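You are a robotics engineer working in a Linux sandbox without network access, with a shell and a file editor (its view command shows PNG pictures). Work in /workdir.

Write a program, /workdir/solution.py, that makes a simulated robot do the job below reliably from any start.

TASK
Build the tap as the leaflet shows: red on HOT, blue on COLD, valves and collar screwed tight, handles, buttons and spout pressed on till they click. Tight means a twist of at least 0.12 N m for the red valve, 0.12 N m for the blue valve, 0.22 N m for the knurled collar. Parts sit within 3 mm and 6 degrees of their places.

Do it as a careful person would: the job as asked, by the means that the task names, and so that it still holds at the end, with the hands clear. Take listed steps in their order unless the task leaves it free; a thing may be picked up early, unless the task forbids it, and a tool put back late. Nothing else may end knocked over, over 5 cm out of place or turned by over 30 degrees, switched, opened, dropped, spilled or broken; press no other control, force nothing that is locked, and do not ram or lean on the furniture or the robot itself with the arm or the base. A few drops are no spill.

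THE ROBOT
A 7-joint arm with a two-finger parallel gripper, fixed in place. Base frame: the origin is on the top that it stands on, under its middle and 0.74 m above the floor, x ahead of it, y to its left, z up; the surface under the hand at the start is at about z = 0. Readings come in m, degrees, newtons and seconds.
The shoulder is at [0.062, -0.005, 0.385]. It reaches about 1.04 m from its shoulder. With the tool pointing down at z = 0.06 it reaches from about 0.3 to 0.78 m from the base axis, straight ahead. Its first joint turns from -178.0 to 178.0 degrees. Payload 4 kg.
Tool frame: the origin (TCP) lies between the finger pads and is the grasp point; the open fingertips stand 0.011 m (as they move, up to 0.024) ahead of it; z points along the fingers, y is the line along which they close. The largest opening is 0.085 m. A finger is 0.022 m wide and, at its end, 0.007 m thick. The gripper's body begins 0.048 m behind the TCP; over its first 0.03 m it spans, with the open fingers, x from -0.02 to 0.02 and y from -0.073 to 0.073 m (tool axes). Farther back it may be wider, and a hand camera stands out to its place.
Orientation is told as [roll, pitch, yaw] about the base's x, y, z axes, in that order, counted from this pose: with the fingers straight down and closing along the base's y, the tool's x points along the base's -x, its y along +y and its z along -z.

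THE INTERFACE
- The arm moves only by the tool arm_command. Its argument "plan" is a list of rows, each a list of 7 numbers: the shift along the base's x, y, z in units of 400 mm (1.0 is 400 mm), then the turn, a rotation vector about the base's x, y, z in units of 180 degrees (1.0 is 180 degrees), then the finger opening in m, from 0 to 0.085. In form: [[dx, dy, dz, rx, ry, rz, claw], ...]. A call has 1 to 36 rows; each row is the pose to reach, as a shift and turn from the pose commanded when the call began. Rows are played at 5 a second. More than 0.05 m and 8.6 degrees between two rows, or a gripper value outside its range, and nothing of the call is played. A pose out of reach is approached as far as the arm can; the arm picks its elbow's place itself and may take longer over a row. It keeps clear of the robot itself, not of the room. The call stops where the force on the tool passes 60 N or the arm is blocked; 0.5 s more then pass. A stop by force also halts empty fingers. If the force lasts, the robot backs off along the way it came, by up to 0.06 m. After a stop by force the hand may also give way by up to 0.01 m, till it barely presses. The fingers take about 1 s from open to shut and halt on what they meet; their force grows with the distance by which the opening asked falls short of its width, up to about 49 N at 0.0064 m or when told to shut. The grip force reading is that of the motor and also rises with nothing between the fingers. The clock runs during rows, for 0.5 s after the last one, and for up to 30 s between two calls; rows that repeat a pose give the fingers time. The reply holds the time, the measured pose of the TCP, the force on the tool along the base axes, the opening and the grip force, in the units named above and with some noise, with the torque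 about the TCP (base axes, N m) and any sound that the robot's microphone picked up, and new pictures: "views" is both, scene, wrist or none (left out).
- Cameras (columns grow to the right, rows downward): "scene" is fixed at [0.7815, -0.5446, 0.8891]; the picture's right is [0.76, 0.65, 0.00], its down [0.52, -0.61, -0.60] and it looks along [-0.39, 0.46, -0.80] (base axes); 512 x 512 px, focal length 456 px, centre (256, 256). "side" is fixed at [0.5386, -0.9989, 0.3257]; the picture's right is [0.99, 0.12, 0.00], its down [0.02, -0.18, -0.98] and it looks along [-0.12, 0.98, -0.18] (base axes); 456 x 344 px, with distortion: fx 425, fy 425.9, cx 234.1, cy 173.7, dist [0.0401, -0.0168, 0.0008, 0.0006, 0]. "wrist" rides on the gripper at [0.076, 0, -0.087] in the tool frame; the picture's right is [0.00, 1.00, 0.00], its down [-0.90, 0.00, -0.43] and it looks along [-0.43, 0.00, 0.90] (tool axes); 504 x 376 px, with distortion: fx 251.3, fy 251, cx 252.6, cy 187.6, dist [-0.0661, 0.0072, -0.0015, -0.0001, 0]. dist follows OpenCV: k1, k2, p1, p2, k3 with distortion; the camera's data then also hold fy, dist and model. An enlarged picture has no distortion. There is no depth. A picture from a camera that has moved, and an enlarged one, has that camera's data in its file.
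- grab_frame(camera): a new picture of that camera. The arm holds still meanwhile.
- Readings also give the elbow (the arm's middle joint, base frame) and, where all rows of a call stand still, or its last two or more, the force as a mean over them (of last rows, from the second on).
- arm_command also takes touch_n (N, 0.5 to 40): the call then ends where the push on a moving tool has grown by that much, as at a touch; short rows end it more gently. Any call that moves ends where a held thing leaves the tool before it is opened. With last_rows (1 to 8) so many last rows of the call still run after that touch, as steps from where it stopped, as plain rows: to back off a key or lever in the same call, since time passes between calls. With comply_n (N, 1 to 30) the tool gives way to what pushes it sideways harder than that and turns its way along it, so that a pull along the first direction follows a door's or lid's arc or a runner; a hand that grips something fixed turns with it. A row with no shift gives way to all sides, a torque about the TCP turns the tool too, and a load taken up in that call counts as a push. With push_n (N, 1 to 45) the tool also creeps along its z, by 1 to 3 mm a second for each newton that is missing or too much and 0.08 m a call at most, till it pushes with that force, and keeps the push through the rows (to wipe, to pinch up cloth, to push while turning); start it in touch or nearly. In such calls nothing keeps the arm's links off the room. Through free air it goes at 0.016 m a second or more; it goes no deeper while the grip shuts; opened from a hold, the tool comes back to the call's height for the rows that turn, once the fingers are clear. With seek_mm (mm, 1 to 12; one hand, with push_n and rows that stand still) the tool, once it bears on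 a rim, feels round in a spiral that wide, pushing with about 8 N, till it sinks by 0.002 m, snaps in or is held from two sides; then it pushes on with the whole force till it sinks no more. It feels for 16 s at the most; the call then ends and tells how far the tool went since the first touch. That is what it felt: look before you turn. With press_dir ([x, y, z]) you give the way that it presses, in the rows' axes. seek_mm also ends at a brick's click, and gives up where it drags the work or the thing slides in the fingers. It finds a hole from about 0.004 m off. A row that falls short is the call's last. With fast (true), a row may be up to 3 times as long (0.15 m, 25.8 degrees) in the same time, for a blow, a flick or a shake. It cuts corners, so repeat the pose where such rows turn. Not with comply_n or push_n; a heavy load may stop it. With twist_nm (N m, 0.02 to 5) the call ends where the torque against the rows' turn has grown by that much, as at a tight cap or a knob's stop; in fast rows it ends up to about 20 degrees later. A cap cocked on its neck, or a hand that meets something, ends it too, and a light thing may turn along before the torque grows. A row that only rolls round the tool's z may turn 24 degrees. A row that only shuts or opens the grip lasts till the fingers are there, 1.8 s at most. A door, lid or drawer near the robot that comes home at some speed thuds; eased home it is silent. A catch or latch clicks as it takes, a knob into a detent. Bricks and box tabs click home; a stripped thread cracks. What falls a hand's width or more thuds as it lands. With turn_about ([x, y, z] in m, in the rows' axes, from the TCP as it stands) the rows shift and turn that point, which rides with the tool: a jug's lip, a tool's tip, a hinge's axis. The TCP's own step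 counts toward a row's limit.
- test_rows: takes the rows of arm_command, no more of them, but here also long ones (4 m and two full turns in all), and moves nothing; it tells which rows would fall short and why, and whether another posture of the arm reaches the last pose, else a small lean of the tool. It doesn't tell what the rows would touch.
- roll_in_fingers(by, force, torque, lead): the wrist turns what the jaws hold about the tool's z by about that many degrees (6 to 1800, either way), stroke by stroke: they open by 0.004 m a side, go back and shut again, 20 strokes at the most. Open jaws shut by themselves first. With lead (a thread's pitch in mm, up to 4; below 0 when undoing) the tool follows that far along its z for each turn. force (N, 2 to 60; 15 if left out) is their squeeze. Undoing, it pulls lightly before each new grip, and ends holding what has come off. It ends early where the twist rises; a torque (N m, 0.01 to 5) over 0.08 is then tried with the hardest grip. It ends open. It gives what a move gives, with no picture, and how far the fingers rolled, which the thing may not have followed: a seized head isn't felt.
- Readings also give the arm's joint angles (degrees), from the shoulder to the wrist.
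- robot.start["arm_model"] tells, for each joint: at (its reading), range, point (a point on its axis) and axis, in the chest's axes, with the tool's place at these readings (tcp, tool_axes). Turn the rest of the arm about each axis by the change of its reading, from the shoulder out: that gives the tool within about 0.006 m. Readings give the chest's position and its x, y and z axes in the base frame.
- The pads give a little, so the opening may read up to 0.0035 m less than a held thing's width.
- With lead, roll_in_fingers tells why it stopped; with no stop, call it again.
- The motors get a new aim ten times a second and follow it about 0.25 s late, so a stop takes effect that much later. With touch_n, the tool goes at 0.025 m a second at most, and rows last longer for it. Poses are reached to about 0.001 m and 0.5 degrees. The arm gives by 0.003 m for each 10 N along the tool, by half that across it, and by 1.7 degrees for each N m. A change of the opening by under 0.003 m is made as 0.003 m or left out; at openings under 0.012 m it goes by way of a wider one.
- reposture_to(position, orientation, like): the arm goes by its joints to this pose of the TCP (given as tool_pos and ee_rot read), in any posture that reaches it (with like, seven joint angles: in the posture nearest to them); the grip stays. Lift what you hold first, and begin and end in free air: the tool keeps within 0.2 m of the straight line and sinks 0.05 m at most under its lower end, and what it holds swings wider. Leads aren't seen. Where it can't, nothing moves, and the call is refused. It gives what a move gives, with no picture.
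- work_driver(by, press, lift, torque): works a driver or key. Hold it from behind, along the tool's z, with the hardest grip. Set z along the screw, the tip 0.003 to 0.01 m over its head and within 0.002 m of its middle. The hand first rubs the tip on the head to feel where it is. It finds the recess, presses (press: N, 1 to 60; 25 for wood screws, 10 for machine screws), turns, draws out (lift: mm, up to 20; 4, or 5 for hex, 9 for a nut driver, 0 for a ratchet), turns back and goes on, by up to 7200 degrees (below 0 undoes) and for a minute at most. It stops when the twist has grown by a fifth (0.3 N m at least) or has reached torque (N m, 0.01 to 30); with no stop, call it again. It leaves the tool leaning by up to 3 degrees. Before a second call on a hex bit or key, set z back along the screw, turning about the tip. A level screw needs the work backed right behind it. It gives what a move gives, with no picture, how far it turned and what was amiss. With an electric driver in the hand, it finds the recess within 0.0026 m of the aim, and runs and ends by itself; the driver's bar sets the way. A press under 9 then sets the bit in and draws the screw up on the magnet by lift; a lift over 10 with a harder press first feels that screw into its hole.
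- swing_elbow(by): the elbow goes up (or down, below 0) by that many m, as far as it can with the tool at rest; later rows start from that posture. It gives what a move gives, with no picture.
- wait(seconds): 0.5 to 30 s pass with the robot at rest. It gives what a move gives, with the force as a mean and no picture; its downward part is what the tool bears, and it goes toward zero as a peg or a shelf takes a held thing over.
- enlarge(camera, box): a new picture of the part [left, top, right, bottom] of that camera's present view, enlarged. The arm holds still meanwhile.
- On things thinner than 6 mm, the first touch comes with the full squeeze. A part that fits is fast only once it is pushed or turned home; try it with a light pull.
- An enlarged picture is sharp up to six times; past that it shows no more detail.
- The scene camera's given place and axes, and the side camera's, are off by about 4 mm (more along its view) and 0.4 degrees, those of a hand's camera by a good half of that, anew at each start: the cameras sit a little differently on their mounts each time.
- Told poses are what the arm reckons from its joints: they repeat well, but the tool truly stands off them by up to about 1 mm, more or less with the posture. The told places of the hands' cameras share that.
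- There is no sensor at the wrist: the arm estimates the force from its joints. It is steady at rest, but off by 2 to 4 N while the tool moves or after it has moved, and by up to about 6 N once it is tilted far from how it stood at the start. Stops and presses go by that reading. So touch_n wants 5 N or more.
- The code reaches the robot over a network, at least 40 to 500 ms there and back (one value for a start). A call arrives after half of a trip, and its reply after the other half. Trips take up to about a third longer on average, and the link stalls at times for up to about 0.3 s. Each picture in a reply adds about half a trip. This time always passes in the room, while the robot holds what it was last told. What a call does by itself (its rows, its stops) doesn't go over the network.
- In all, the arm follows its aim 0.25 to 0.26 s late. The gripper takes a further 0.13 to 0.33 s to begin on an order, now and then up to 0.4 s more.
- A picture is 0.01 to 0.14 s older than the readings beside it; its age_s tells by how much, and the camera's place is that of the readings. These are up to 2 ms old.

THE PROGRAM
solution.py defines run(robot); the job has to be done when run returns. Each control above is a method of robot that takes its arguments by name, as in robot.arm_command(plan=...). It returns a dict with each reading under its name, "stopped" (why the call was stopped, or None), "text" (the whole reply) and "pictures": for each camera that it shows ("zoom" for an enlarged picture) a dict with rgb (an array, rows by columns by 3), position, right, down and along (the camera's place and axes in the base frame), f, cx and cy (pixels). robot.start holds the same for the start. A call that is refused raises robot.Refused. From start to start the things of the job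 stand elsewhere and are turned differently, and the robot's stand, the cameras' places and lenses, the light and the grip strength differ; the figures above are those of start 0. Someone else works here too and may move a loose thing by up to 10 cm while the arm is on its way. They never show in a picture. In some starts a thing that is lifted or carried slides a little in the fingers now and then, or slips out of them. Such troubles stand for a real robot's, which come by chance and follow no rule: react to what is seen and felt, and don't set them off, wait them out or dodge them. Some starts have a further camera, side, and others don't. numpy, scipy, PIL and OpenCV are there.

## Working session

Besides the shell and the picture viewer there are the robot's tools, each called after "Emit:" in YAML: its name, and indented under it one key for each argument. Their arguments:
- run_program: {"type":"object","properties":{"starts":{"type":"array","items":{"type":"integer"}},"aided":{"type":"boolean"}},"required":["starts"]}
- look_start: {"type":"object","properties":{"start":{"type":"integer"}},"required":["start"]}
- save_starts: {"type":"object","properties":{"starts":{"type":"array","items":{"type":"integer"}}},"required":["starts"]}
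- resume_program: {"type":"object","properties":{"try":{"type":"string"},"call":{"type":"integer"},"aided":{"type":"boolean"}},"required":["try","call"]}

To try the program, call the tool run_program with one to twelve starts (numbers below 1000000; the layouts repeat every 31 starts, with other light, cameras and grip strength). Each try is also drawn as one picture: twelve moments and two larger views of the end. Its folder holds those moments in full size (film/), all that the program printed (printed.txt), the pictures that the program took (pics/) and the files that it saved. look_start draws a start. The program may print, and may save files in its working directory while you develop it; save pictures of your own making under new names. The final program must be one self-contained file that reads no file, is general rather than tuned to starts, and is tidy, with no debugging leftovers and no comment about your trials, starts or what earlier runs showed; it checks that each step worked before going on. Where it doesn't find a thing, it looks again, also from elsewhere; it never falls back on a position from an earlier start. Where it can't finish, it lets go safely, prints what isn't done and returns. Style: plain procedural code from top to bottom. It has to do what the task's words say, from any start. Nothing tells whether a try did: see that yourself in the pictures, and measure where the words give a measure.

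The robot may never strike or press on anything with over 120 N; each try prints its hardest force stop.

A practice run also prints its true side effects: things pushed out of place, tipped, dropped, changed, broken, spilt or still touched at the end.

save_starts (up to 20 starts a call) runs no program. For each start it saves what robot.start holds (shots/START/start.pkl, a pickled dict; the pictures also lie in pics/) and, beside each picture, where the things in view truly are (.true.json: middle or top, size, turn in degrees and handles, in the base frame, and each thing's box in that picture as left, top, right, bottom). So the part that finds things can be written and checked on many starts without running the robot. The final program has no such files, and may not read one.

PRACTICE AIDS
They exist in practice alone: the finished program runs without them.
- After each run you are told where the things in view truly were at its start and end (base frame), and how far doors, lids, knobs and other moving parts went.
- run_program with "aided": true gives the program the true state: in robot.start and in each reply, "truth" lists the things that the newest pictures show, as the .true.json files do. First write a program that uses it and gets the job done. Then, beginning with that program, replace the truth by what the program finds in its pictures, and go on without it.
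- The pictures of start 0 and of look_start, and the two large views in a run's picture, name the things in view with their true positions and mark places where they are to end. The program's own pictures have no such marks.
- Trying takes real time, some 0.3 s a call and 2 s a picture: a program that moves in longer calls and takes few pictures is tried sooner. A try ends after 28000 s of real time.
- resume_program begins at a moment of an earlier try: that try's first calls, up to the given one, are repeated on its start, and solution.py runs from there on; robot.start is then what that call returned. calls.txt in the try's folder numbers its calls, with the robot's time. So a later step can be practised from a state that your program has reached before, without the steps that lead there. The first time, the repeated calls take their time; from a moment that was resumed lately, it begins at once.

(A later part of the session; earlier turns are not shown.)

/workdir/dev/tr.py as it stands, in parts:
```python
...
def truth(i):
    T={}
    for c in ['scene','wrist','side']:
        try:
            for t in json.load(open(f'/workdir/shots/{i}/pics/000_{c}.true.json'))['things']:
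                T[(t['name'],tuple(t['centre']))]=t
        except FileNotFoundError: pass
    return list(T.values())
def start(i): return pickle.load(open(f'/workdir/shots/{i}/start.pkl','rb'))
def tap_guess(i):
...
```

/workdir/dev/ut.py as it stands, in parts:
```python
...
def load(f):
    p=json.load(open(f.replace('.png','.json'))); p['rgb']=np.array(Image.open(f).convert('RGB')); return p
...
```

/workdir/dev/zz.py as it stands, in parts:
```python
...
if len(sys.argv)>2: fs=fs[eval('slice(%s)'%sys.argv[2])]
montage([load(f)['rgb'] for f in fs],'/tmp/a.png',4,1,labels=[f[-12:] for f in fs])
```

Emit:
run_program:
  starts: [0]

```text
start 0: the program ran to its end; ended at 55 s after 14 calls; force stops 0; side effects: none; picture: runs/014_start0/film.png
truly, at the start (base frame, m): valve shroud middle [0.418, -0.153, 0.01], turned -159.0 degrees; valve shroud middle [0.288, -0.113, 0.01], turned -117.0 degrees; white spout liner middle [0.334, -0.201, 0.016], turned -24.0 degrees; red valve middle [0.366, 0.033, 0.012], turned -64.0 degrees; red cross handle middle [0.722, -0.199, 0.011], turned 116.0 degrees; red index button middle [0.493, 0.077, 0.008], turned -177.0 degrees; blue valve middle [0.319, 0.221, 0.012], turned 71.0 degrees; blue cross handle middle [0.528, -0.276, 0.011], turned 23.0 degrees; blue index button middle [0.61, -0.218, 0.008], turned -176.0 degrees; knurled collar middle [0.63, -0.271, 0.012], turned -135.0 degrees; swan neck spout middle [0.323, 0.111, 0.081], turned -45.0 degrees; leaflet middle [0.738, 0.111, 0.133], turned -33.0 degrees
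truly, at the end (base frame, m): valve shroud middle [0.418, -0.153, 0.01], turned -159.0 degrees; valve shroud middle [0.288, -0.113, 0.01], turned -117.0 degrees; white spout liner middle [0.334, -0.201, 0.016], turned -24.0 degrees; red valve middle [0.366, 0.033, 0.012], turned -64.0 degrees; red cross handle middle [0.722, -0.199, 0.011], turned 116.0 degrees; red index button middle [0.493, 0.077, 0.008], turned -177.0 degrees; blue valve middle [0.319, 0.221, 0.012], turned 71.0 degrees; blue cross handle middle [0.528, -0.276, 0.011], turned 23.0 degrees; blue index button middle [0.61, -0.218, 0.008], turned -176.0 degrees; knurled collar middle [0.63, -0.271, 0.012], turned -135.0 degrees; swan neck spout middle [0.323, 0.111, 0.081], turned -45.0 degrees
; it has an f, cx and cy of its own': ''}
{'position': array([ 0.4656, -0.0583,  0.3675]), 'right': array([-9.e-04,  1.e+00, -7.e-04]), 'down': array([0.902 , 0.0011, 0.4316]), 'along': array([ 4.316e-01, -1.000e-04, -9.020e-01]), 'f': 225.0, 'cx': 252.5, 'cy': 186.3, 'age_s': 0.113} (376, 504, 3)
{'position': array([ 0.7815, -0.5446,  0.8891]), 'right': array([0.7634, 0.646 , 0.    ]), 'down': array([ 0.5184, -0.6126, -0.5966]), 'along': array([-0.3854,  0.4555, -0.8025]), 'f': 456.2, 'cx': 256.0, 'cy': 256.0, 'age_s': 0.099} (512, 512, 3)
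{'position': array([ 0.4656, -0.0582,  0.3675]), 'right': array([-1.2e-03,  1.0e+00, -6.0e-04]), 'down': array([0.9021, 0.0013, 0.4315]), 'along': array([ 4.315e-01,  1.000e-04, -9.021e-01]), 'f': 889.7, 'cx': 625.6, 'cy': 507.6, 'age_s': 0.113} (376, 504, 3)
{'position': array([ 0.4656, -0.0582,  0.3675]), 'right': array([-1.2e-03,  1.0e+00, -5.0e-04]), 'down': array([0.9021, 0.0013, 0.4316]), 'along': array([ 4.316e-01,  2.000e-04, -9.021e-01]), 'f': 1010.0, 'cx': -616.2, 'cy': 853.7, 'age_s': 0.107} (376, 504, 3)
refused -30 is not a number from 0 to 376
rep t=5.8 [0.4993, -0.0603, 0.3303] [0.1, -0.1, 44.9] F [1.0, 0.0, -0.7] T [0.32, -0.14, 0.03] w 0.0853 0.1 J [-6.0, 22.2, 2.9, 93.1, -1.3, 64.8, -125.8] 
rep t=7.4 [0.4998, -0.0604, 0.33] [0.2, 0.0, 54.8] F [2.0, -0.9, -1.7] T [0.35, 0.09, 0.0] w 0.0853 0.0 J [-7.3, 22.4, 1.0, 92.9, -0.5, 64.9, -116.7] 
rep t=10.0 [0.4496, -0.3006, 0.2997] [0.2, -0.1, 54.7] F [1.1, 0.7, -0.2] T [0.01, 0.12, 0.06] w 0.0853 0.0 J [-35.7, 30.1, 3.3, 86.3, -1.9, 63.9, -85.8] 
rep t=17.4 [0.4499, -0.3002, 0.2999] [0.1, 0.1, -179.9] F [0.5, -1.7, -0.2] T [0.23, -0.11, -0.07] w 0.0853 0.0 J [-37.5, 29.9, 0.3, 86.6, -0.1, 63.3, 37.9] 
rep t=19.2 [0.45, -0.3001, 0.1996] [0.0, -0.1, -180.0] F [1.0, 0.6, 0.3] T [0.23, -0.08, 0.1] w 0.0853 0.1 J [-47.2, 38.9, -15.1, 93.5, 12.5, 49.3, 27.2] 
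rep t=24.1 [0.4498, 0.3004, 0.3002] [0.3, 0.0, 179.7] F [1.2, -0.9, -1.0] T [0.27, -0.1, 0.11] w 0.0853 0.0 J [37.3, 30.2, -0.5, 86.1, 0.5, 64.0, -38.2] 
rep t=36.8 [0.45, 0.3003, 0.3001] [0.0, 0.1, 179.8] F [1.0, -1.5, -1.7] T [0.32, -0.03, 0.12] w 0.0853 0.0 J [42.7, 29.9, 8.1, 86.6, 175.5, -63.8, 146.1] 
rep t=48.5 [0.4501, 0.3004, 0.2996] [0.1, 0.2, 180.0] F [1.1, -1.9, -0.9] T [0.38, 0.02, -0.06] w 0.0853 0.0 J [37.2, 30.0, -0.6, 86.5, 0.6, 63.5, -38.0] 
rep t=54.4 [0.4499, -0.3, 0.2] [0.0, -40.1, -89.7] F [0.4, 1.5, -1.7] T [-0.31, 0.02, 0.13] w 0.0853 0.1 J [5.6, 40.4, 29.1, 115.7, 53.4, 25.2, 57.2]
```

View /workdir/runs/014_start0/film.png

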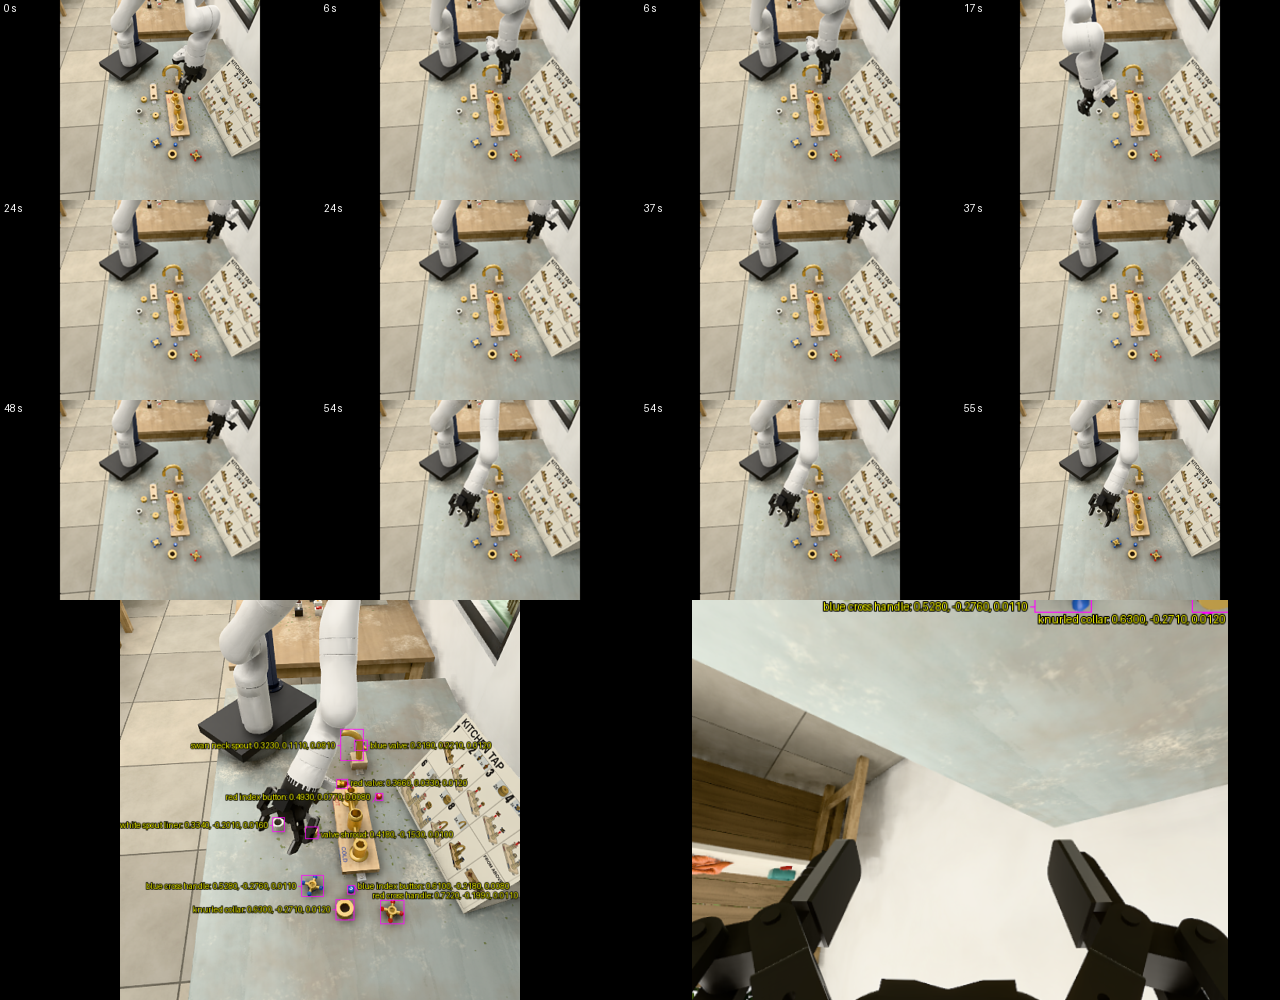

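```bash
cd /workdir; head -c 1500 runs/014_start0/printed.txt; ls runs/014_start0/film runs/004_start0/pics runs/003_start0/pics runs/002_start0/pics| tr '\n' ' '; python -c "
import pickle
s=pickle.load(open('shots/0/start.pkl','rb')); print(s.keys()); print({k:v for k,v in s['pictures']['wrist'].items() if k!='rgb'})
for i in range(16):
    s=pickle.load(open(f'shots/{i}/start.pkl','rb')); w=s['pictures']['wrist']; c=s['pictures']['scene']; print(i,w['rgb'].shape,w['f'],w.get('dist'),c['rgb'].shape,c['f'],c.get('dist'))
"
```

```text
{'stopped': None, 'text': '0.90 times; it has an f, cx and cy of its own', '0.90 times; it has an f, cx and cy of its own': ''}
{'position': array([ 0.4656, -0.0583,  0.3675]), 'right': array([-9.e-04,  1.e+00, -7.e-04]), 'down': array([0.902 , 0.0011, 0.4316]), 'along': array([ 4.316e-01, -1.000e-04, -9.020e-01]), 'f': 225.0, 'cx': 252.5, 'cy': 186.3, 'age_s': 0.113} (376, 504, 3)
{'position': array([ 0.7815, -0.5446,  0.8891]), 'right': array([0.7634, 0.646 , 0.    ]), 'down': array([ 0.5184, -0.6126, -0.5966]), 'along': array([-0.3854,  0.4555, -0.8025]), 'f': 456.2, 'cx': 256.0, 'cy': 256.0, 'age_s': 0.099} (512, 512, 3)
{'position': array([ 0.4656, -0.0582,  0.3675]), 'right': array([-1.2e-03,  1.0e+00, -6.0e-04]), 'down': array([0.9021, 0.0013, 0.4315]), 'along': array([ 4.315e-01,  1.000e-04, -9.021e-01]), 'f': 889.7, 'cx': 625.6, 'cy': 507.6, 'age_s': 0.113} (376, 504, 3)
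{'position': array([ 0.4656, -0.0582,  0.3675]), 'right': array([-1.2e-03,  1.0e+00, -5.0e-04]), 'down': array([0.9021, 0.0013, 0.4316]), 'along': array([ 4.316e-01,  2.000e-04, -9.021e-01]), 'f': 1010.0, 'cx': -616.2, 'cy': 853.7, 'age_s': 0.107} (376, 504, 3)
refused -30 is not a number from 0 to 376
rep t=5.8 [0.4993, -0.0603, 0.3303] [0.1, -0.1, 44.9] F [1.0, 0.0, -0.7] T [0.32, -0.14, 0.03] w 0.0853 0.1 J [-6.0, 22.2, 2.9, 93.1, -1.3, 64.8, -125.8] 
rep t=7.4 [0.4998, -0.0604, 0.33] [0.2, 0.0, 54.8] F [2.0, -0.9, -1.7] T [0.35, 0.09, 0.0] w 0.0853 0.0 J [-7.3, 22.4, 1.0, 92.9, -0.5, 64.9, -116.7runs/002_start0/pics: 000_scene.json 000_scene.png 000_side.json 000_side.png 000_wrist.json 000_wrist.png 001_zoom.json 001_zoom.png 002_zoom.json 002_zoom.png 003_zoom.json 003_zoom.png 004_zoom.json 004_zoom.png 005_zoom.json 005_zoom.png 006_zoom.json 006_zoom.png 007_zoom.json 007_zoom.png 008_zoom.json 008_zoom.png 009_zoom.json 009_zoom.png 011_zoom.json 011_zoom.png 012_zoom.json 012_zoom.png  runs/003_start0/pics: 000_scene.json 000_scene.png 000_side.json 000_side.png 000_wrist.json 000_wrist.png 001_side.json 001_side.png 002_zoom.json 002_zoom.png 003_scene.json 003_scene.png 004_zoom.json 004_zoom.png 005_scene.json 005_scene.png 006_side.json 006_side.png 007_zoom.json 007_zoom.png 008_scene.json 008_scene.png 009_zoom.json 009_zoom.png 011_side.json 011_side.png 012_zoom.json 012_zoom.png 013_wrist.json 013_wrist.png 015_side.json 015_side.png 016_zoom.json 016_zoom.png 020_wrist.json 020_wrist.png 021_zoom.json 021_zoom.png 022_zoom.json 022_zoom.png 023_zoom.json 023_zoom.png 026_wrist.json 026_wrist.png 027_zoom.json 027_zoom.png 028_zoom.json 028_zoom.png 029_zoom.json 029_zoom.png 032_wrist.json 032_wrist.png 033_zoom.json 033_zoom.png 034_zoom.json 034_zoom.png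 035_zoom.json 035_zoom.png  runs/004_start0/pics: 000_scene.json 000_scene.png 000_side.json 000_side.png 000_wrist.json 000_wrist.png 005_wrist.json 005_wrist.png 006_zoom.json 006_zoom.png 007_wrist.json 007_wrist.png 008_zoom.json 008_zoom.png 010_wrist.json 010_wrist.png 011_zoom.json 011_zoom.png 012_wrist.json 012_wrist.png 014_zoom.json 014_zoom.png 018_wrist.json 018_wrist.png 019_zoom.json 019_zoom.png 020_wrist.json 020_wrist.png 022_zoom.json 022_zoom.png 026_wrist.json 026_wrist.png 027_zoom.json 027_zoom.png 028_wrist.json 028_wrist.png 030_zoom.json 030_zoom.png 031_wrist.json 031_wrist.png 032_zoom.json 032_zoom.png 033_wrist.json 033_wrist.png 035_zoom.json 035_zoom.png 039_wrist.json 039_wrist.png 040_zoom.json 040_zoom.png 041_wrist.json 041_wrist.png 042_zoom.json 042_zoom.png 047_wrist.json 047_wrist.png 048_zoom.json 048_zoom.png 052_wrist.json 052_wrist.png 053_zoom.json 053_zoom.png 057_wrist.json 057_wrist.png 058_zoom.json 058_zoom.png 062_wrist.json 062_wrist.png 063_zoom.json 063_zoom.png 065_wrist.json 065_wrist.png 067_zoom.json 067_zoom.png 068_zoom.json 068_zoom.png 069_zoom.json 069_zoom.png 070_zoom.json 070_zoom.png  runs/014_start0/film: 00_0s.png 01_6s.png 02_6s.png 03_17s.png 04_24s.png 05_24s.png 06_37s.png 07_37s.png 08_48s.png 09_54s.png 10_54s.png 11_55s.png dict_keys(['stopped', 'text', 'time', 'tool_pos', 'ee_rot', 'force', 'ft_torque', 'gripper_width', 'finger_force', 'joint angles', 'elbow', 'chest position', 'chest axes', 'pictures', 'arm_model'])
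{'position': array([ 0.4657, -0.0581,  0.3675]), 'right': array([-1.4e-03,  1.0e+00, -5.0e-04]), 'down': array([0.9021, 0.0015, 0.4316]), 'along': array([ 4.316e-01,  2.000e-04, -9.021e-01]), 'f': 251.3, 'cx': 252.6, 'cy': 187.6, 'fy': 251.0, 'dist': array([-0.0661,  0.0072, -0.0015, -0.0001,  0.    ]), 'model': 'radial', 'age_s': 0.096}
0 (376, 504, 3) 251.3 [-0.0661  0.0072 -0.0015 -0.0001  0.    ] (512, 512, 3) 456.2 None
1 (376, 504, 3) 251.3 [-0.0661  0.0072 -0.0015 -0.0001  0.    ] (512, 512, 3) 548.0 None
2 (376, 504, 3) 251.3 [-0.0661  0.0072 -0.0015 -0.0001  0.    ] (512, 512, 3) 556.2 None
3 (376, 504, 3) 251.3 [-0.0661  0.0072 -0.0015 -0.0001  0.    ] (512, 512, 3) 532.5 None
4 (376, 504, 3) 251.3 [-0.0661  0.0072 -0.0015 -0.0001  0.    ] (512, 512, 3) 514.4 None
5 (376, 504, 3) 251.3 [-0.0661  0.0072 -0.0015 -0.0001  0.    ] (512, 512, 3) 703.4 None
6 (376, 504, 3) 251.3 [-0.0661  0.0072 -0.0015 -0.0001  0.    ] (512, 512, 3) 472.4 None
7 (376, 504, 3) 251.3 [-0.0661  0.0072 -0.0015 -0.0001  0.    ] (512, 512, 3) 474.6 None
8 (376, 504, 3) 251.3 [-0.0661  0.0072 -0.0015 -0.0001  0.    ] (512, 512, 3) 578.7 None
9 (376, 504, 3) 251.3 [-0.0661  0.0072 -0.0015 -0.0001  0.    ] (512, 512, 3) 531.8 None
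10 (376, 504, 3) 251.3 [-0.0661  0.0072 -0.0015 -0.0001  0.    ] (512, 512, 3) 703.4 None
11 (376, 504, 3) 251.3 [-0.0661  0.0072 -0.0015 -0.0001  0.    ] (512, 512, 3) 497.8 None
12 (376, 504, 3) 251.3 [-0.0661  0.0072 -0.0015 -0.0001  0.    ] (512, 512, 3) 555.5 None
13 (376, 504, 3) 251.3 [-0.0661  0.0072 -0.0015 -0.0001  0.    ] (512, 512, 3) 435.6 None
14 (376, 504, 3) 251.3 [-0.0661  0.0072 -0.0015 -0.0001  0.    ] (512, 512, 3) 492.7 None
15 (376, 504, 3) 251.3 [-0.0661  0.0072 -0.0015 -0.0001  0.    ] (512, 512, 3) 553.0 None
```

```bash
mkdir -p /workdir/src; cd /workdir/src; cat > a_geo.py <<'E'
"""Assemble the kitchen tap as its leaflet shows.

Shapes are given in mm; everything else is in m and degrees. A pose is a 4 x 4 matrix.
The tap's frame has its origin on the table under the middle column, x towards COLD and
y away from the labels. A part's frame has z along its axis, from the end that goes in first.
"""
import itertools
import math
from types import SimpleNamespace

import cv2
import numpy as np
from numpy.lib.stride_tricks import sliding_window_view
from scipy.spatial.transform import Rotation

MM = 0.001
X, Y, Z = np.eye(3)


# ---------------------------------------------------------------- poses

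def shift(*vector):
    pose = np.eye(4)
    pose[:3, 3] = np.ravel(vector)
    return pose


def turn(axis, degrees):
    pose = np.eye(4)
    pose[:3, :3] = cv2.Rodrigues(np.asarray(axis, float) * math.radians(degrees))[0]
    return pose


def inverse(pose):
    return np.linalg.inv(pose)


def carry(pose, points):
    return np.asarray(points) @ pose[:3, :3].T + pose[:3, 3]


def norm(vectors):
    return np.linalg.norm(vectors, axis=-1)


def unit(vectors):
    return vectors / (norm(vectors)[..., None] + 1e-15)


def angle_between(a, b):
    return math.degrees(math.acos(np.clip(unit(a) @ unit(b), -1, 1)))


def turn_between(start, end):
    """Rotation vector, in degrees about the base axes, from one pose to another."""
    return Rotation.from_matrix(end[:3, :3] @ start[:3, :3].T).as_rotvec(degrees=True)


def heading(vector):
    return math.degrees(math.atan2(vector[1], vector[0]))


def wrapped(degrees, period=360):
    return (degrees + period / 2) % period - period / 2


def ramp(values, low, high):
    return np.clip((values - low) / (high - low), 0, 1)


# ---------------------------------------------------------------- shapes

BRASS, RED, BLUE, WHITE, WOOD, PLAIN, BACKGROUND = range(7)


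def skin(rings, paints):
    """Mesh of quadrilaterals over a stack of closed rings, with one paint for each band."""
    a = np.asarray(rings) * MM
    b = np.roll(a, -1, axis=1)
    faces = np.stack([a[:-1], b[:-1], b[1:], a[1:]], axis=2)
    normals = unit(np.cross(b[1:] - a[:-1], a[1:] - b[:-1]))
    paint = np.repeat(np.array(paints)[:, None], a.shape[1], axis=1)
    edges = np.concatenate([np.stack([a[1:-1], b[1:-1]], 2), np.stack([a[:-1], a[1:]], 2)])
    sides = np.concatenate([np.stack([normals[:-1], normals[1:]], 2),
                            np.stack([normals, np.roll(normals, 1, axis=1)], 2)])
    sharp = (sides[:, :, 0] * sides[:, :, 1]).sum(-1) < 0.82
    sharp[:len(a) - 2] |= paint[:-1] != paint[1:]
    return {'faces': faces.reshape(-1, 4, 3), 'normals': normals.reshape(-1, 3), 'paint': paint.ravel(),
            'edges': edges.reshape(-1, 2, 3), 'sides': sides.reshape(-1, 2, 3), 'sharp': sharp.ravel()}


def circle(facets):
    angles = np.linspace(0, 2 * math.pi, facets, endpoint=False)
    return np.c_[np.cos(angles), np.sin(angles), 0 * angles]


def turned(profile, facets):
    """Solid of revolution; a profile point is (radius, height, paint from there on)."""
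    return skin([circle(facets) * r + Z * z for r, z, _ in profile], [p[2] for p in profile[:-1]])


def block(x, y, z, paint):
    corners = np.array([[x[0], y[0], 0], [x[1], y[0], 0], [x[1], y[1], 0], [x[0], y[1], 0]], float)
    middle = corners * 0 + corners.mean(0)
    return skin([middle + Z * z[0], corners + Z * z[0], corners + Z * z[1], middle + Z * z[1]], [paint] * 3)


def placed(mesh, pose):
    return dict(mesh, faces=carry(pose, mesh['faces']), edges=carry(pose, mesh['edges']),
                normals=mesh['normals'] @ pose[:3, :3].T, sides=mesh['sides'] @ pose[:3, :3].T)


def joined(*meshes):
    return {key: np.concatenate([mesh[key] for mesh in meshes]) for key in meshes[0]}


def surface_points(mesh, spacing):
    points = []
    for a, b, c, d in mesh['faces']:
        s = np.linspace(0, 1, 2 + int(max(norm(b - a), norm(c - d)) / spacing))[:, None, None]
        t = np.linspace(0, 1, 2 + int(max(norm(d - a), norm(c - b)) / spacing))[None, :, None]
        points.append(((a + (b - a) * s) * (1 - t) + (d + (c - d) * s) * t).reshape(-1, 3))
    points = np.concatenate(points)
    return points[np.unique(np.round(points / (0.7 * spacing)), axis=0, return_index=True)[1]]


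def painted(paint, *points):
    return [(r, z, paint) for r, z in points]


def valve_mesh(colour, facets):
    barrel = painted(colour, (0, 0), (7.8, 0), (9.3, 1.5)) + painted(BRASS, (9.3, 5.5), (9.3, 20))
    hexagon = painted(BRASS, (0, 20), (13.85, 20), (13.85, 30), (0, 30))
    stem = painted(colour, (9.3, 30), (9.3, 32)) + painted(BRASS, (4, 32), (4, 55), (3, 56), (0, 56))
    return joined(turned(barrel, facets), turned(hexagon, 6), turned(stem, facets))


def shroud_mesh(facets):
    inside = painted(PLAIN, (4.75, 17), (15, 17), (15, 0))
    outside = painted(BRASS, (18.5, 0), (18.5, 14.5), (17.5, 15), (17.5, 19.5), (17, 20))
    return turned(inside[:2] + [(15, 0, BRASS)] + outside + painted(PLAIN, (4.75, 20), (4.75, 17)), facets)


def handle_mesh(colour, facets):
    hub = (painted(PLAIN, (0, 10), (4.3, 10)) + painted(colour, (4.3, 0), (11, 0))
           + painted(BRASS, (11, 5.5), (11, 21.5), (10.5, 22), (6.9, 22), (5.85, 21), (5.85, 17), (0, 17)))
    arm = turned(painted(BRASS, (4, 10), (4, 19)) [:1] + painted(colour, (4, 19), (6, 22), (6, 26), (3.5, 29), (0, 29)),
                 facets // 2 + 2)
    arms = [placed(arm, turn(Z, yaw) @ shift(0, 0, 15 * MM) @ turn(Y, 90)) for yaw in range(0, 360, 90)]
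    return joined(turned(hub, facets), *arms)


def button_mesh(colour, facets):
    return turned(painted(colour, (0, 0), (5.7, 0), (5.7, 5), (9.5, 5), (9.5, 13), (7, 15.7), (0, 15.7)), facets)


def liner_mesh(facets):
    outside = painted(WHITE, (10.75, 0), (13, 0), (13, 23), (16, 23), (16, 31.5), (12, 31.5))
    return turned(outside + painted(PLAIN, (10.75, 30), (10.75, 0)), facets)


def collar_mesh(facets):
    outside = painted(BRASS, (17.5, 0), (21.5, 0), (21.5, 23.7), (20.9, 24.3), (12.25, 24.3))
    return turned(painted(PLAIN, (11, 21), (17.5, 21)) + outside + painted(PLAIN, (11, 23), (11, 21)), facets)


def spout_line(length):
    """Pose on the spout's centre line, so many mm from its foot; the nozzle is towards -y."""
    bent = np.clip(length - 96, 0, 52 * math.pi)
    return (shift(0, -52 * MM, min(length, 96) * MM) @ turn(X, math.degrees(bent / 52))
            @ shift(0, 52 * MM, max(length - 96 - bent, 0) * MM))


def spout_mesh(facets):
    bend = [(10.5, s) for s in np.linspace(96, 96 + 52 * math.pi, facets)]
    profile = [(0, 0), (9, 0), (10.5, 2)] + bend + [(10.5, 272), (12, 272), (12, 286), (0, 286)]
    rings = [carry(spout_line(s), circle(facets) * r * MM) / MM for r, s in profile]
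    return skin(rings, [BRASS] * (len(rings) - 1))


def column_mesh(middle, facets):
    if middle:
        return turned(painted(BRASS, (20, 20), (20, 70), (17, 70), (17, 81), (16.25, 82), (14.2, 82), (13, 81), (13, 55),
                              (0, 55)), facets)
    return turned(painted(BRASS, (26, 20), (26, 23), (18.5, 27), (18.5, 69.5), (17.95, 70), (11.2, 70), (10, 69),
                          (10, 45), (0, 45)), facets)


def body_mesh(facets):
    pipe = placed(turned(painted(BRASS, (9, -72), (9, 72)), facets), shift(0, 0, 38 * MM) @ turn(Y, 90))
    return joined(pipe, *[placed(column_mesh(x == 0, facets), shift(x * MM, 0, 0)) for x in (-90, 0, 90)])


BOARD = block((-140, 140), (-50, 50), (0, 20), WOOD)
E
cat > b_see.py <<'E'


# ---------------------------------------------------------------- pictures

def camera_pose(picture):
    pose = shift(picture['position'])
    axes = np.array([picture['right'], picture['down'], picture['along']], float).T
    pose[:3, :3] = Rotation.from_matrix(axes).as_matrix()
    return pose


def pixels(view, points):
    local = carry(inverse(view.pose), points)
    return view.f * local[..., :2] / np.maximum(local[..., 2:], 1e-3) + view.centre


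def on_level(view, pixel, height):
    ray = view.pose[:3, :3] @ np.append((pixel - view.centre) / view.f, 1)
    return view.pose[:3, 3] + ray * (height - view.pose[2, 3]) / min(ray[2], -1e-3)


def in_picture(view, uv, border=0):
    return ((uv >= border) & (uv < np.array(view.rgb.shape[1::-1]) - border)).all(-1)


def gradient_tensor(rgb):
    smooth = cv2.GaussianBlur(rgb.astype(np.float32), (0, 0), 0.9)
    gx, gy = cv2.Sobel(smooth, -1, 1, 0) / 8, cv2.Sobel(smooth, -1, 0, 1) / 8
    return np.dstack([(gx * gx - gy * gy).sum(2), 2 * (gx * gy).sum(2)])


def cast(view, mesh, uv):
    """Depth and paint of the mesh's nearest face at each pixel."""
    local = placed(mesh, inverse(view.pose))
    reach = (local['normals'] * local['faces'][:, 0]).sum(1)
    corners = view.f * local['faces'][..., :2] / np.maximum(local['faces'][..., 2:], 1e-3) + view.centre
    keep = (reach < 0) & (corners.max(1) >= uv.min(0)).all(1) & (corners.min(1) <= uv.max(0)).all(1)
    corners, span = corners[keep], np.roll(corners[keep], -1, axis=1) - corners[keep]
    lines = np.stack([span[..., 1], -span[..., 0],
                      span[..., 0] * corners[..., 1] - span[..., 1] * corners[..., 0]], 0).transpose(2, 0, 1)
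    inside = (np.c_[uv, np.ones(len(uv))] @ lines >= -1e-6).all(0)
    slope = np.c_[(uv - view.centre) / view.f, np.ones(len(uv))] @ local['normals'][keep].T
    depth = np.c_[np.where(inside, reach[keep] / np.minimum(slope, -1e-9), np.inf), np.full(len(uv), 1e3)]
    return depth.min(1), np.append(local['paint'][keep], BACKGROUND)[depth.argmin(1)]


def contour(view, mesh, spacing, cover=None):
    """Points on the edges of a mesh that the camera can see, and their normals in the picture."""
    edges = mesh['edges']
    facing = np.einsum('eij,ej->ei', mesh['sides'], view.pose[:3, 3] - edges.mean(1)) > 0
    edges = edges[np.where(mesh['sharp'], facing.any(1), facing[:, 0] != facing[:, 1])]
    ends = pixels(view, edges)
    run = np.append(0, np.cumsum(np.minimum(norm(ends[:, 1] - ends[:, 0]), 1000)))
    along = np.interp(np.arange(spacing / 2, run[-1], spacing), run, np.arange(len(run)))
    index = along.astype(int)
    points = edges[index, 0] + (edges[index, 1] - edges[index, 0]) * (along - index)[:, None]
    normals = unit(ends[index, 1] - ends[index, 0])[:, ::-1] * [1, -1]
    uv = pixels(view, points)
    seen = in_picture(view, uv, 3)
    if seen.any():
        depth = cast(view, joined(mesh, cover) if cover else mesh, uv[seen])[0]
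        seen[seen] = carry(inverse(view.pose), points[seen])[:, 2] < depth + 0.4 * MM
    return points[seen], normals[seen]


def edge_offsets(view, uv, normals, width):
    """For each contour point, how far along its normal the picture has an edge, and how surely."""
    steps = np.arange(-int(2.5 * width) - 2, int(2.5 * width) + 3)
    at = (uv[:, None] + normals[:, None] * steps[:, None] - 0.5).astype(np.float32)
    tensor = cv2.remap(view.tensor, at, None, cv2.INTER_LINEAR)
    nx, ny = normals[:, :1], normals[:, 1:]
    aligned = tensor[..., 0] * (nx * nx - ny * ny) + tensor[..., 1] * 2 * nx * ny
    strength = np.sqrt(np.maximum(aligned, 0))
    before, here, after = strength[:, :-2], strength[:, 1:-1], strength[:, 2:]
    peak = (here > before) & (here >= after) & (aligned > 0.7 * norm(tensor))[:, 1:-1]
    offsets = steps[1:-1] + np.clip(0.5 * (before - after) / np.minimum(before + after - 2 * here, -1e-6), -1, 1)
    weights = peak * ramp(here, view.grain, 3 * view.grain) * np.exp(-0.5 * (offsets / width) ** 2)
    return (weights * offsets).sum(1) / (weights.sum(1) + 1e-9), weights.max(1)


def fit(views, mesh, pose, play, start=2 * MM, axes=np.eye(4), cover=None):
    """Move a mesh till its edges lie on those in the pictures.

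    play is how far it may be off: three shifts and three turns, along the given axes.
    Returns the pose and the share of its contour that was found.
    """
    scale = np.array(play) * np.repeat([1, math.pi / 180], 3)
    middle = (mesh['faces'].min((0, 1)) + mesh['faces'].max((0, 1))) / 2
    moved = np.zeros(6)
    for blur in np.geomspace(start, 0.15 * MM, 6):
        outlines = [contour(view, placed(mesh, pose), 4, cover) for view in views]
        outlines = [(view, carry(inverse(pose), points), normals)
                    for view, (points, normals) in zip(views, outlines) if len(points) > 10]
        if not outlines:
            return pose, 0.0
        for _ in range(4):
            pivot = carry(pose, middle)
            matrix, target, found = np.eye(6), -moved, []
            for view, points, normals in outlines:
                points = carry(pose, points)
                uv, depth = pixels(view, points), carry(inverse(view.pose), points)[:, 2:]
                width = max(blur * view.f / depth.mean(), 1.0)
                offsets, weights = edge_offsets(view, uv, normals, width)
                push = np.c_[normals * view.f, -((uv - view.centre) * normals).sum(1)] / depth @ view.pose[:3, :3].T
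                rows = np.c_[push @ axes[:3, :3], np.cross(points - pivot, push) @ axes[:3, :3]] * scale / width
                matrix, target = matrix + 0.1 * (rows.T * weights) @ rows, target + 0.1 * (rows.T * weights) @ offsets / width
                found.append(weights)
            step = np.linalg.solve(matrix, target)
            moved = moved + step
            slide, spin = (step * scale).reshape(2, 3) @ axes[:3, :3].T
            pose = shift(pivot + slide) @ turn(spin, 180 / math.pi) @ shift(-pivot) @ pose
    return pose, float(np.concatenate(found).mean())


def new_view(picture, pose):
    tensor = gradient_tensor(picture['rgb'])
    grain = max(1.5, 2.5 * math.sqrt(np.percentile(norm(tensor), 30)))
    return SimpleNamespace(rgb=picture['rgb'], pose=pose, f=picture['f'], tensor=tensor, grain=grain,
                           centre=np.array([picture['cx'], picture['cy']], float))
E
cat > ../dev/L.py <<'E'
import glob,json,sys,os,pickle
src=''.join(open(f).read() for f in sorted(glob.glob('/workdir/src/[a-y]_*.py')))
exec(compile(src,'/tmp/all.py','exec')); open('/tmp/all.py','w').write(src)
from PIL import Image
np.set_printoptions(precision=4,suppress=True,linewidth=200)
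def loadp(f):
    p=json.load(open(f.replace('.png','.json'))); p['rgb']=np.array(Image.open(f).convert('RGB')); return p
def loadv(f,cal=np.eye(4)):
    p=loadp(f); return new_view(p,camera_pose(p)@cal)
def overlay(view,meshes,k=2,cover=None,sp=3):
    im=cv2.resize(view.rgb,None,fx=k,fy=k,interpolation=cv2.INTER_CUBIC)
    for m in meshes:
        pts,n=contour(view,m,sp,cover)
        if len(pts)==0: continue
        uv=pixels(view,pts); o,w=edge_offsets(view,uv,n,1.0)
        for (u,v),ww in zip(uv*k,w):
            cv2.circle(im,(int((u-.5)*16),int((v-.5)*16)),12,(0,255,0) if ww>0.4 else (255,0,255),-1,cv2.LINE_AA,4)
    return im
def montage(ims,out='/tmp/a.png',cols=3,labels=None):
    h=max(i.shape[0] for i in ims); w=max(i.shape[1] for i in ims)
    rows=(len(ims)+cols-1)//cols
    M=np.zeros((rows*h,cols*w,3),np.uint8)
    for k,i in enumerate(ims):
        if labels is not None:
            i=np.ascontiguousarray(i).copy(); cv2.putText(i,str(labels[k]),(4,16),0,0.5,(0,0,0),3); cv2.putText(i,str(labels[k]),(4,16),0,0.5,(255,255,0),1)
        M[(k//cols)*h:(k//cols)*h+i.shape[0],(k%cols)*w:(k%cols)*w+i.shape[1]]=i
    Image.fromarray(M).save(out)
def truth(i):
    T={}
    for c in ['scene','wrist','side']:
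        try:
            for t in json.load(open(f'/workdir/shots/{i}/pics/000_{c}.true.json'))['things']:
                T[(t['name'],tuple(t['centre']))]=t
        except FileNotFoundError: pass
    return list(T.values())
def start(i): return pickle.load(open(f'/workdir/shots/{i}/start.pkl','rb'))
def tap_guess(i):
    sp=[t for t in truth(i) if 'swan' in t['name']][0]
    return shift(*sp['centre'][:2],0)@turn(Z,sp['yaw'])@shift(0.25,0.0055,0)
_c=np.load('/workdir/dev/cal0.npy'); CAL0=shift(_c[:3])@turn(_c[3:6],180/math.pi)
E
cd ../dev; cat > /tmp/v.py <<'E'
import sys; sys.path.insert(0,'/workdir/dev')
from L import *
fs=sorted(glob.glob('/workdir/runs/004_start0/pics/*zoom*png'))
montage([cv2.resize(loadp(f)['rgb'],(336,250)) for f in fs],cols=6,labels=[f[-12:-9] for f in fs])
E
python /tmp/v.py
```

```text
(no output)
```

View /tmp/a.png

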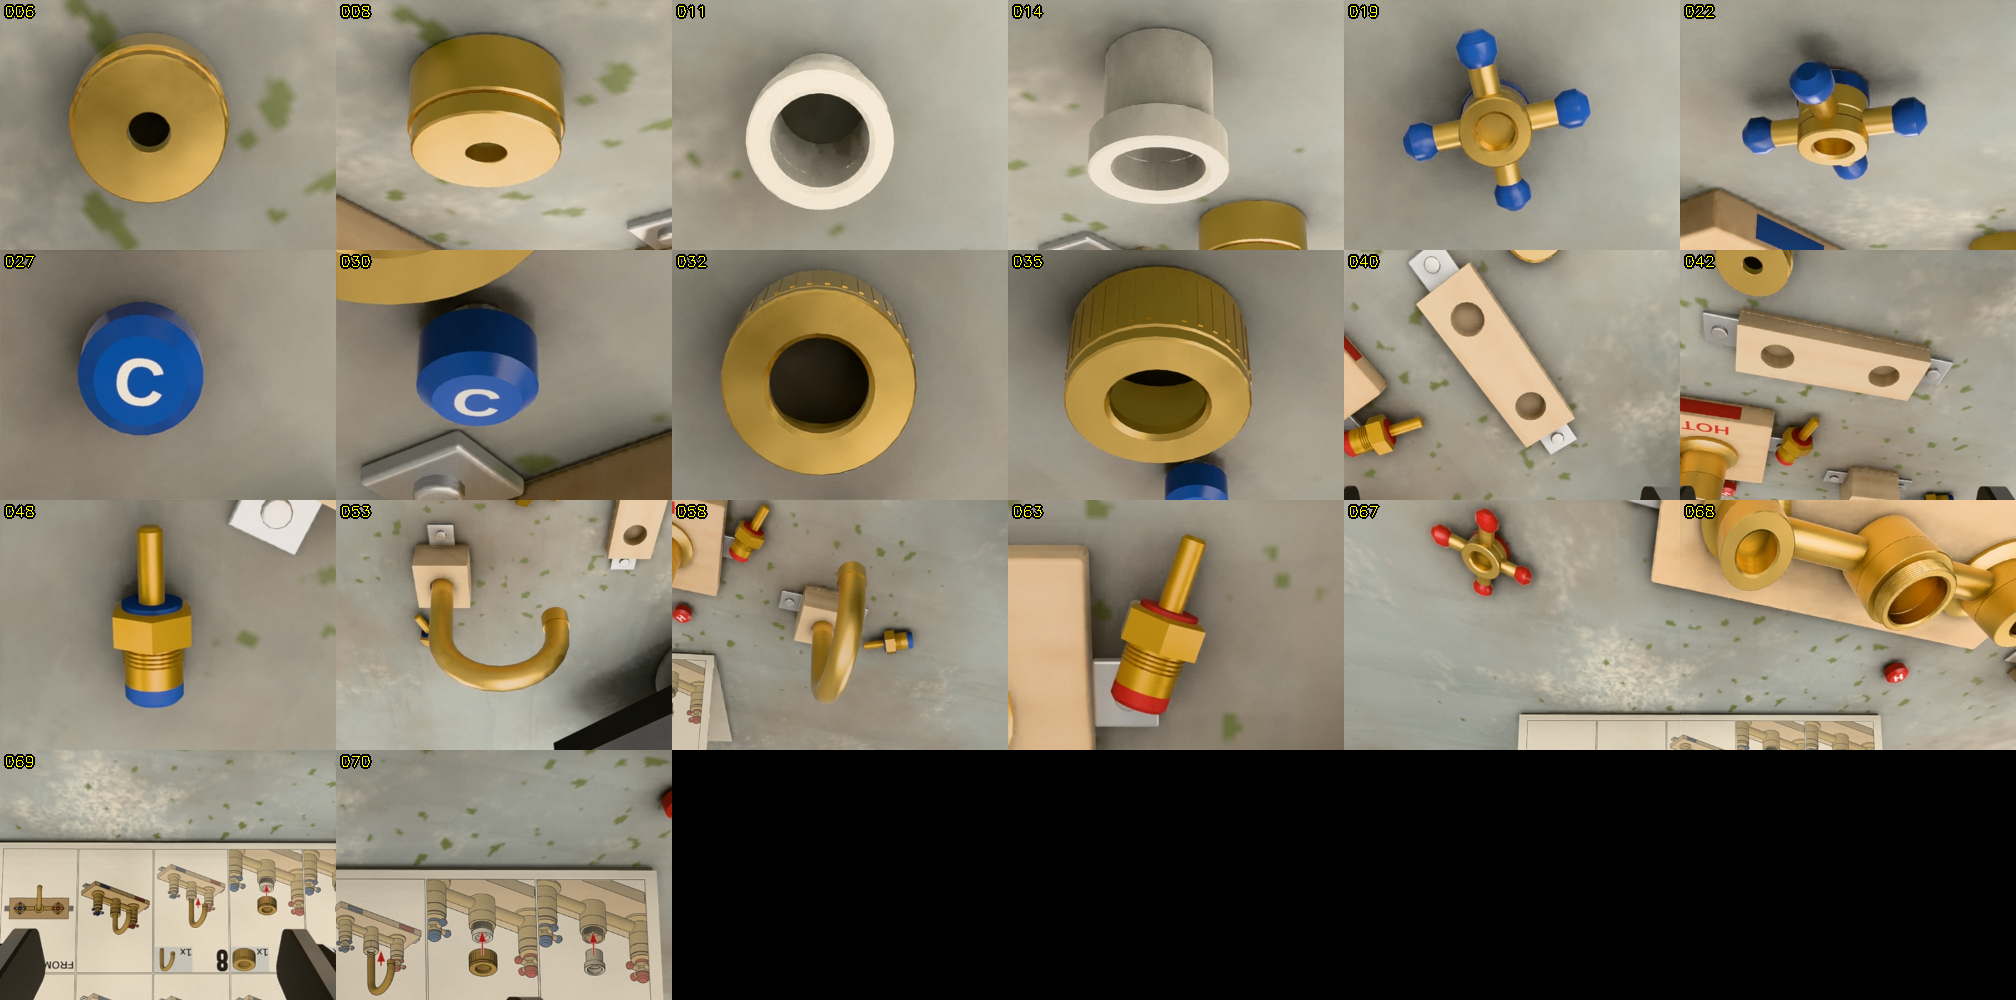

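```bash
cd /workdir/dev; cat > f1.py <<'E'
from L import *
import time
def V(n): return loadv('/workdir/runs/004_start0/pics/%03d_zoom.png'%n,CAL0)
def lying(c,yaw): return shift(c[0],c[1],0.012)@turn(Z,yaw)@turn(X,90)@turn(Z,30)@shift(0,0,-0.028)
cases=[('shroud',shroud_mesh(32),shift(0.418,-0.153,0),(6,8)),('liner',liner_mesh(32),shift(0.334,-0.201,0),(11,14)),
('handle',handle_mesh(BLUE,32),shift(0.528,-0.276,0)@turn(Z,23),(19,22)),('button',button_mesh(BLUE,32),shift(0.61,-0.218,0),(27,30)),
('collar',collar_mesh(32),shift(0.63,-0.271,0),(32,35)),('valve',valve_mesh(BLUE,32),lying((0.319,0.221),71),(48,)),('valve',valve_mesh(RED,32),lying((0.366,0.033),-64),(63,))]
if __name__=='__main__':
  ims=[]
  for name,m,T,ns in cases:
    vs=[V(n) for n in ns]; t=time.time()
    P,q=fit(vs,m,T,[.003,.003,.002,2,2,10] if name!='valve' else [.003,.003,.002,10,10,10])
    print(name,round(q,2),((P-T)[:3,3]*1000).round(2),turn_between(T,P).round(2),'%.2fs'%(time.time()-t),vs[0].grain)
    ims+=[overlay(v,[placed(m,P)],1.3) for v in vs]
  montage(ims,cols=3)
E
python f1.py
```

```text
shroud 0.75 [ 1.48  1.05 -0.57] [ 0.11 -0.19 -1.34] 0.10s 1.6112157609082047
liner 0.65 [ 1.31  1.47 -0.93] [ 0.4   0.1  -0.91] 0.07s 1.5
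handle 0.46 [ 1.72  1.34 -1.7 ] [-0.58 -0.07 -0.05] 0.11s 1.5044013360305115
button 0.63 [ 1.43  1.18 -1.  ] [ 0.25 -0.71 -0.75] 0.07s 1.5
collar 0.63 [ 1.38  1.44 -0.8 ] [ 0.5  -0.15 -0.49] 0.11s 1.5
valve 0.59 [1.47 1.64 0.53] [0.36 0.3  0.55] 0.03s 1.5
valve 0.61 [0.79 0.09 4.71] [ 4.38 -8.68 -0.6 ] 0.03s 1.5
```

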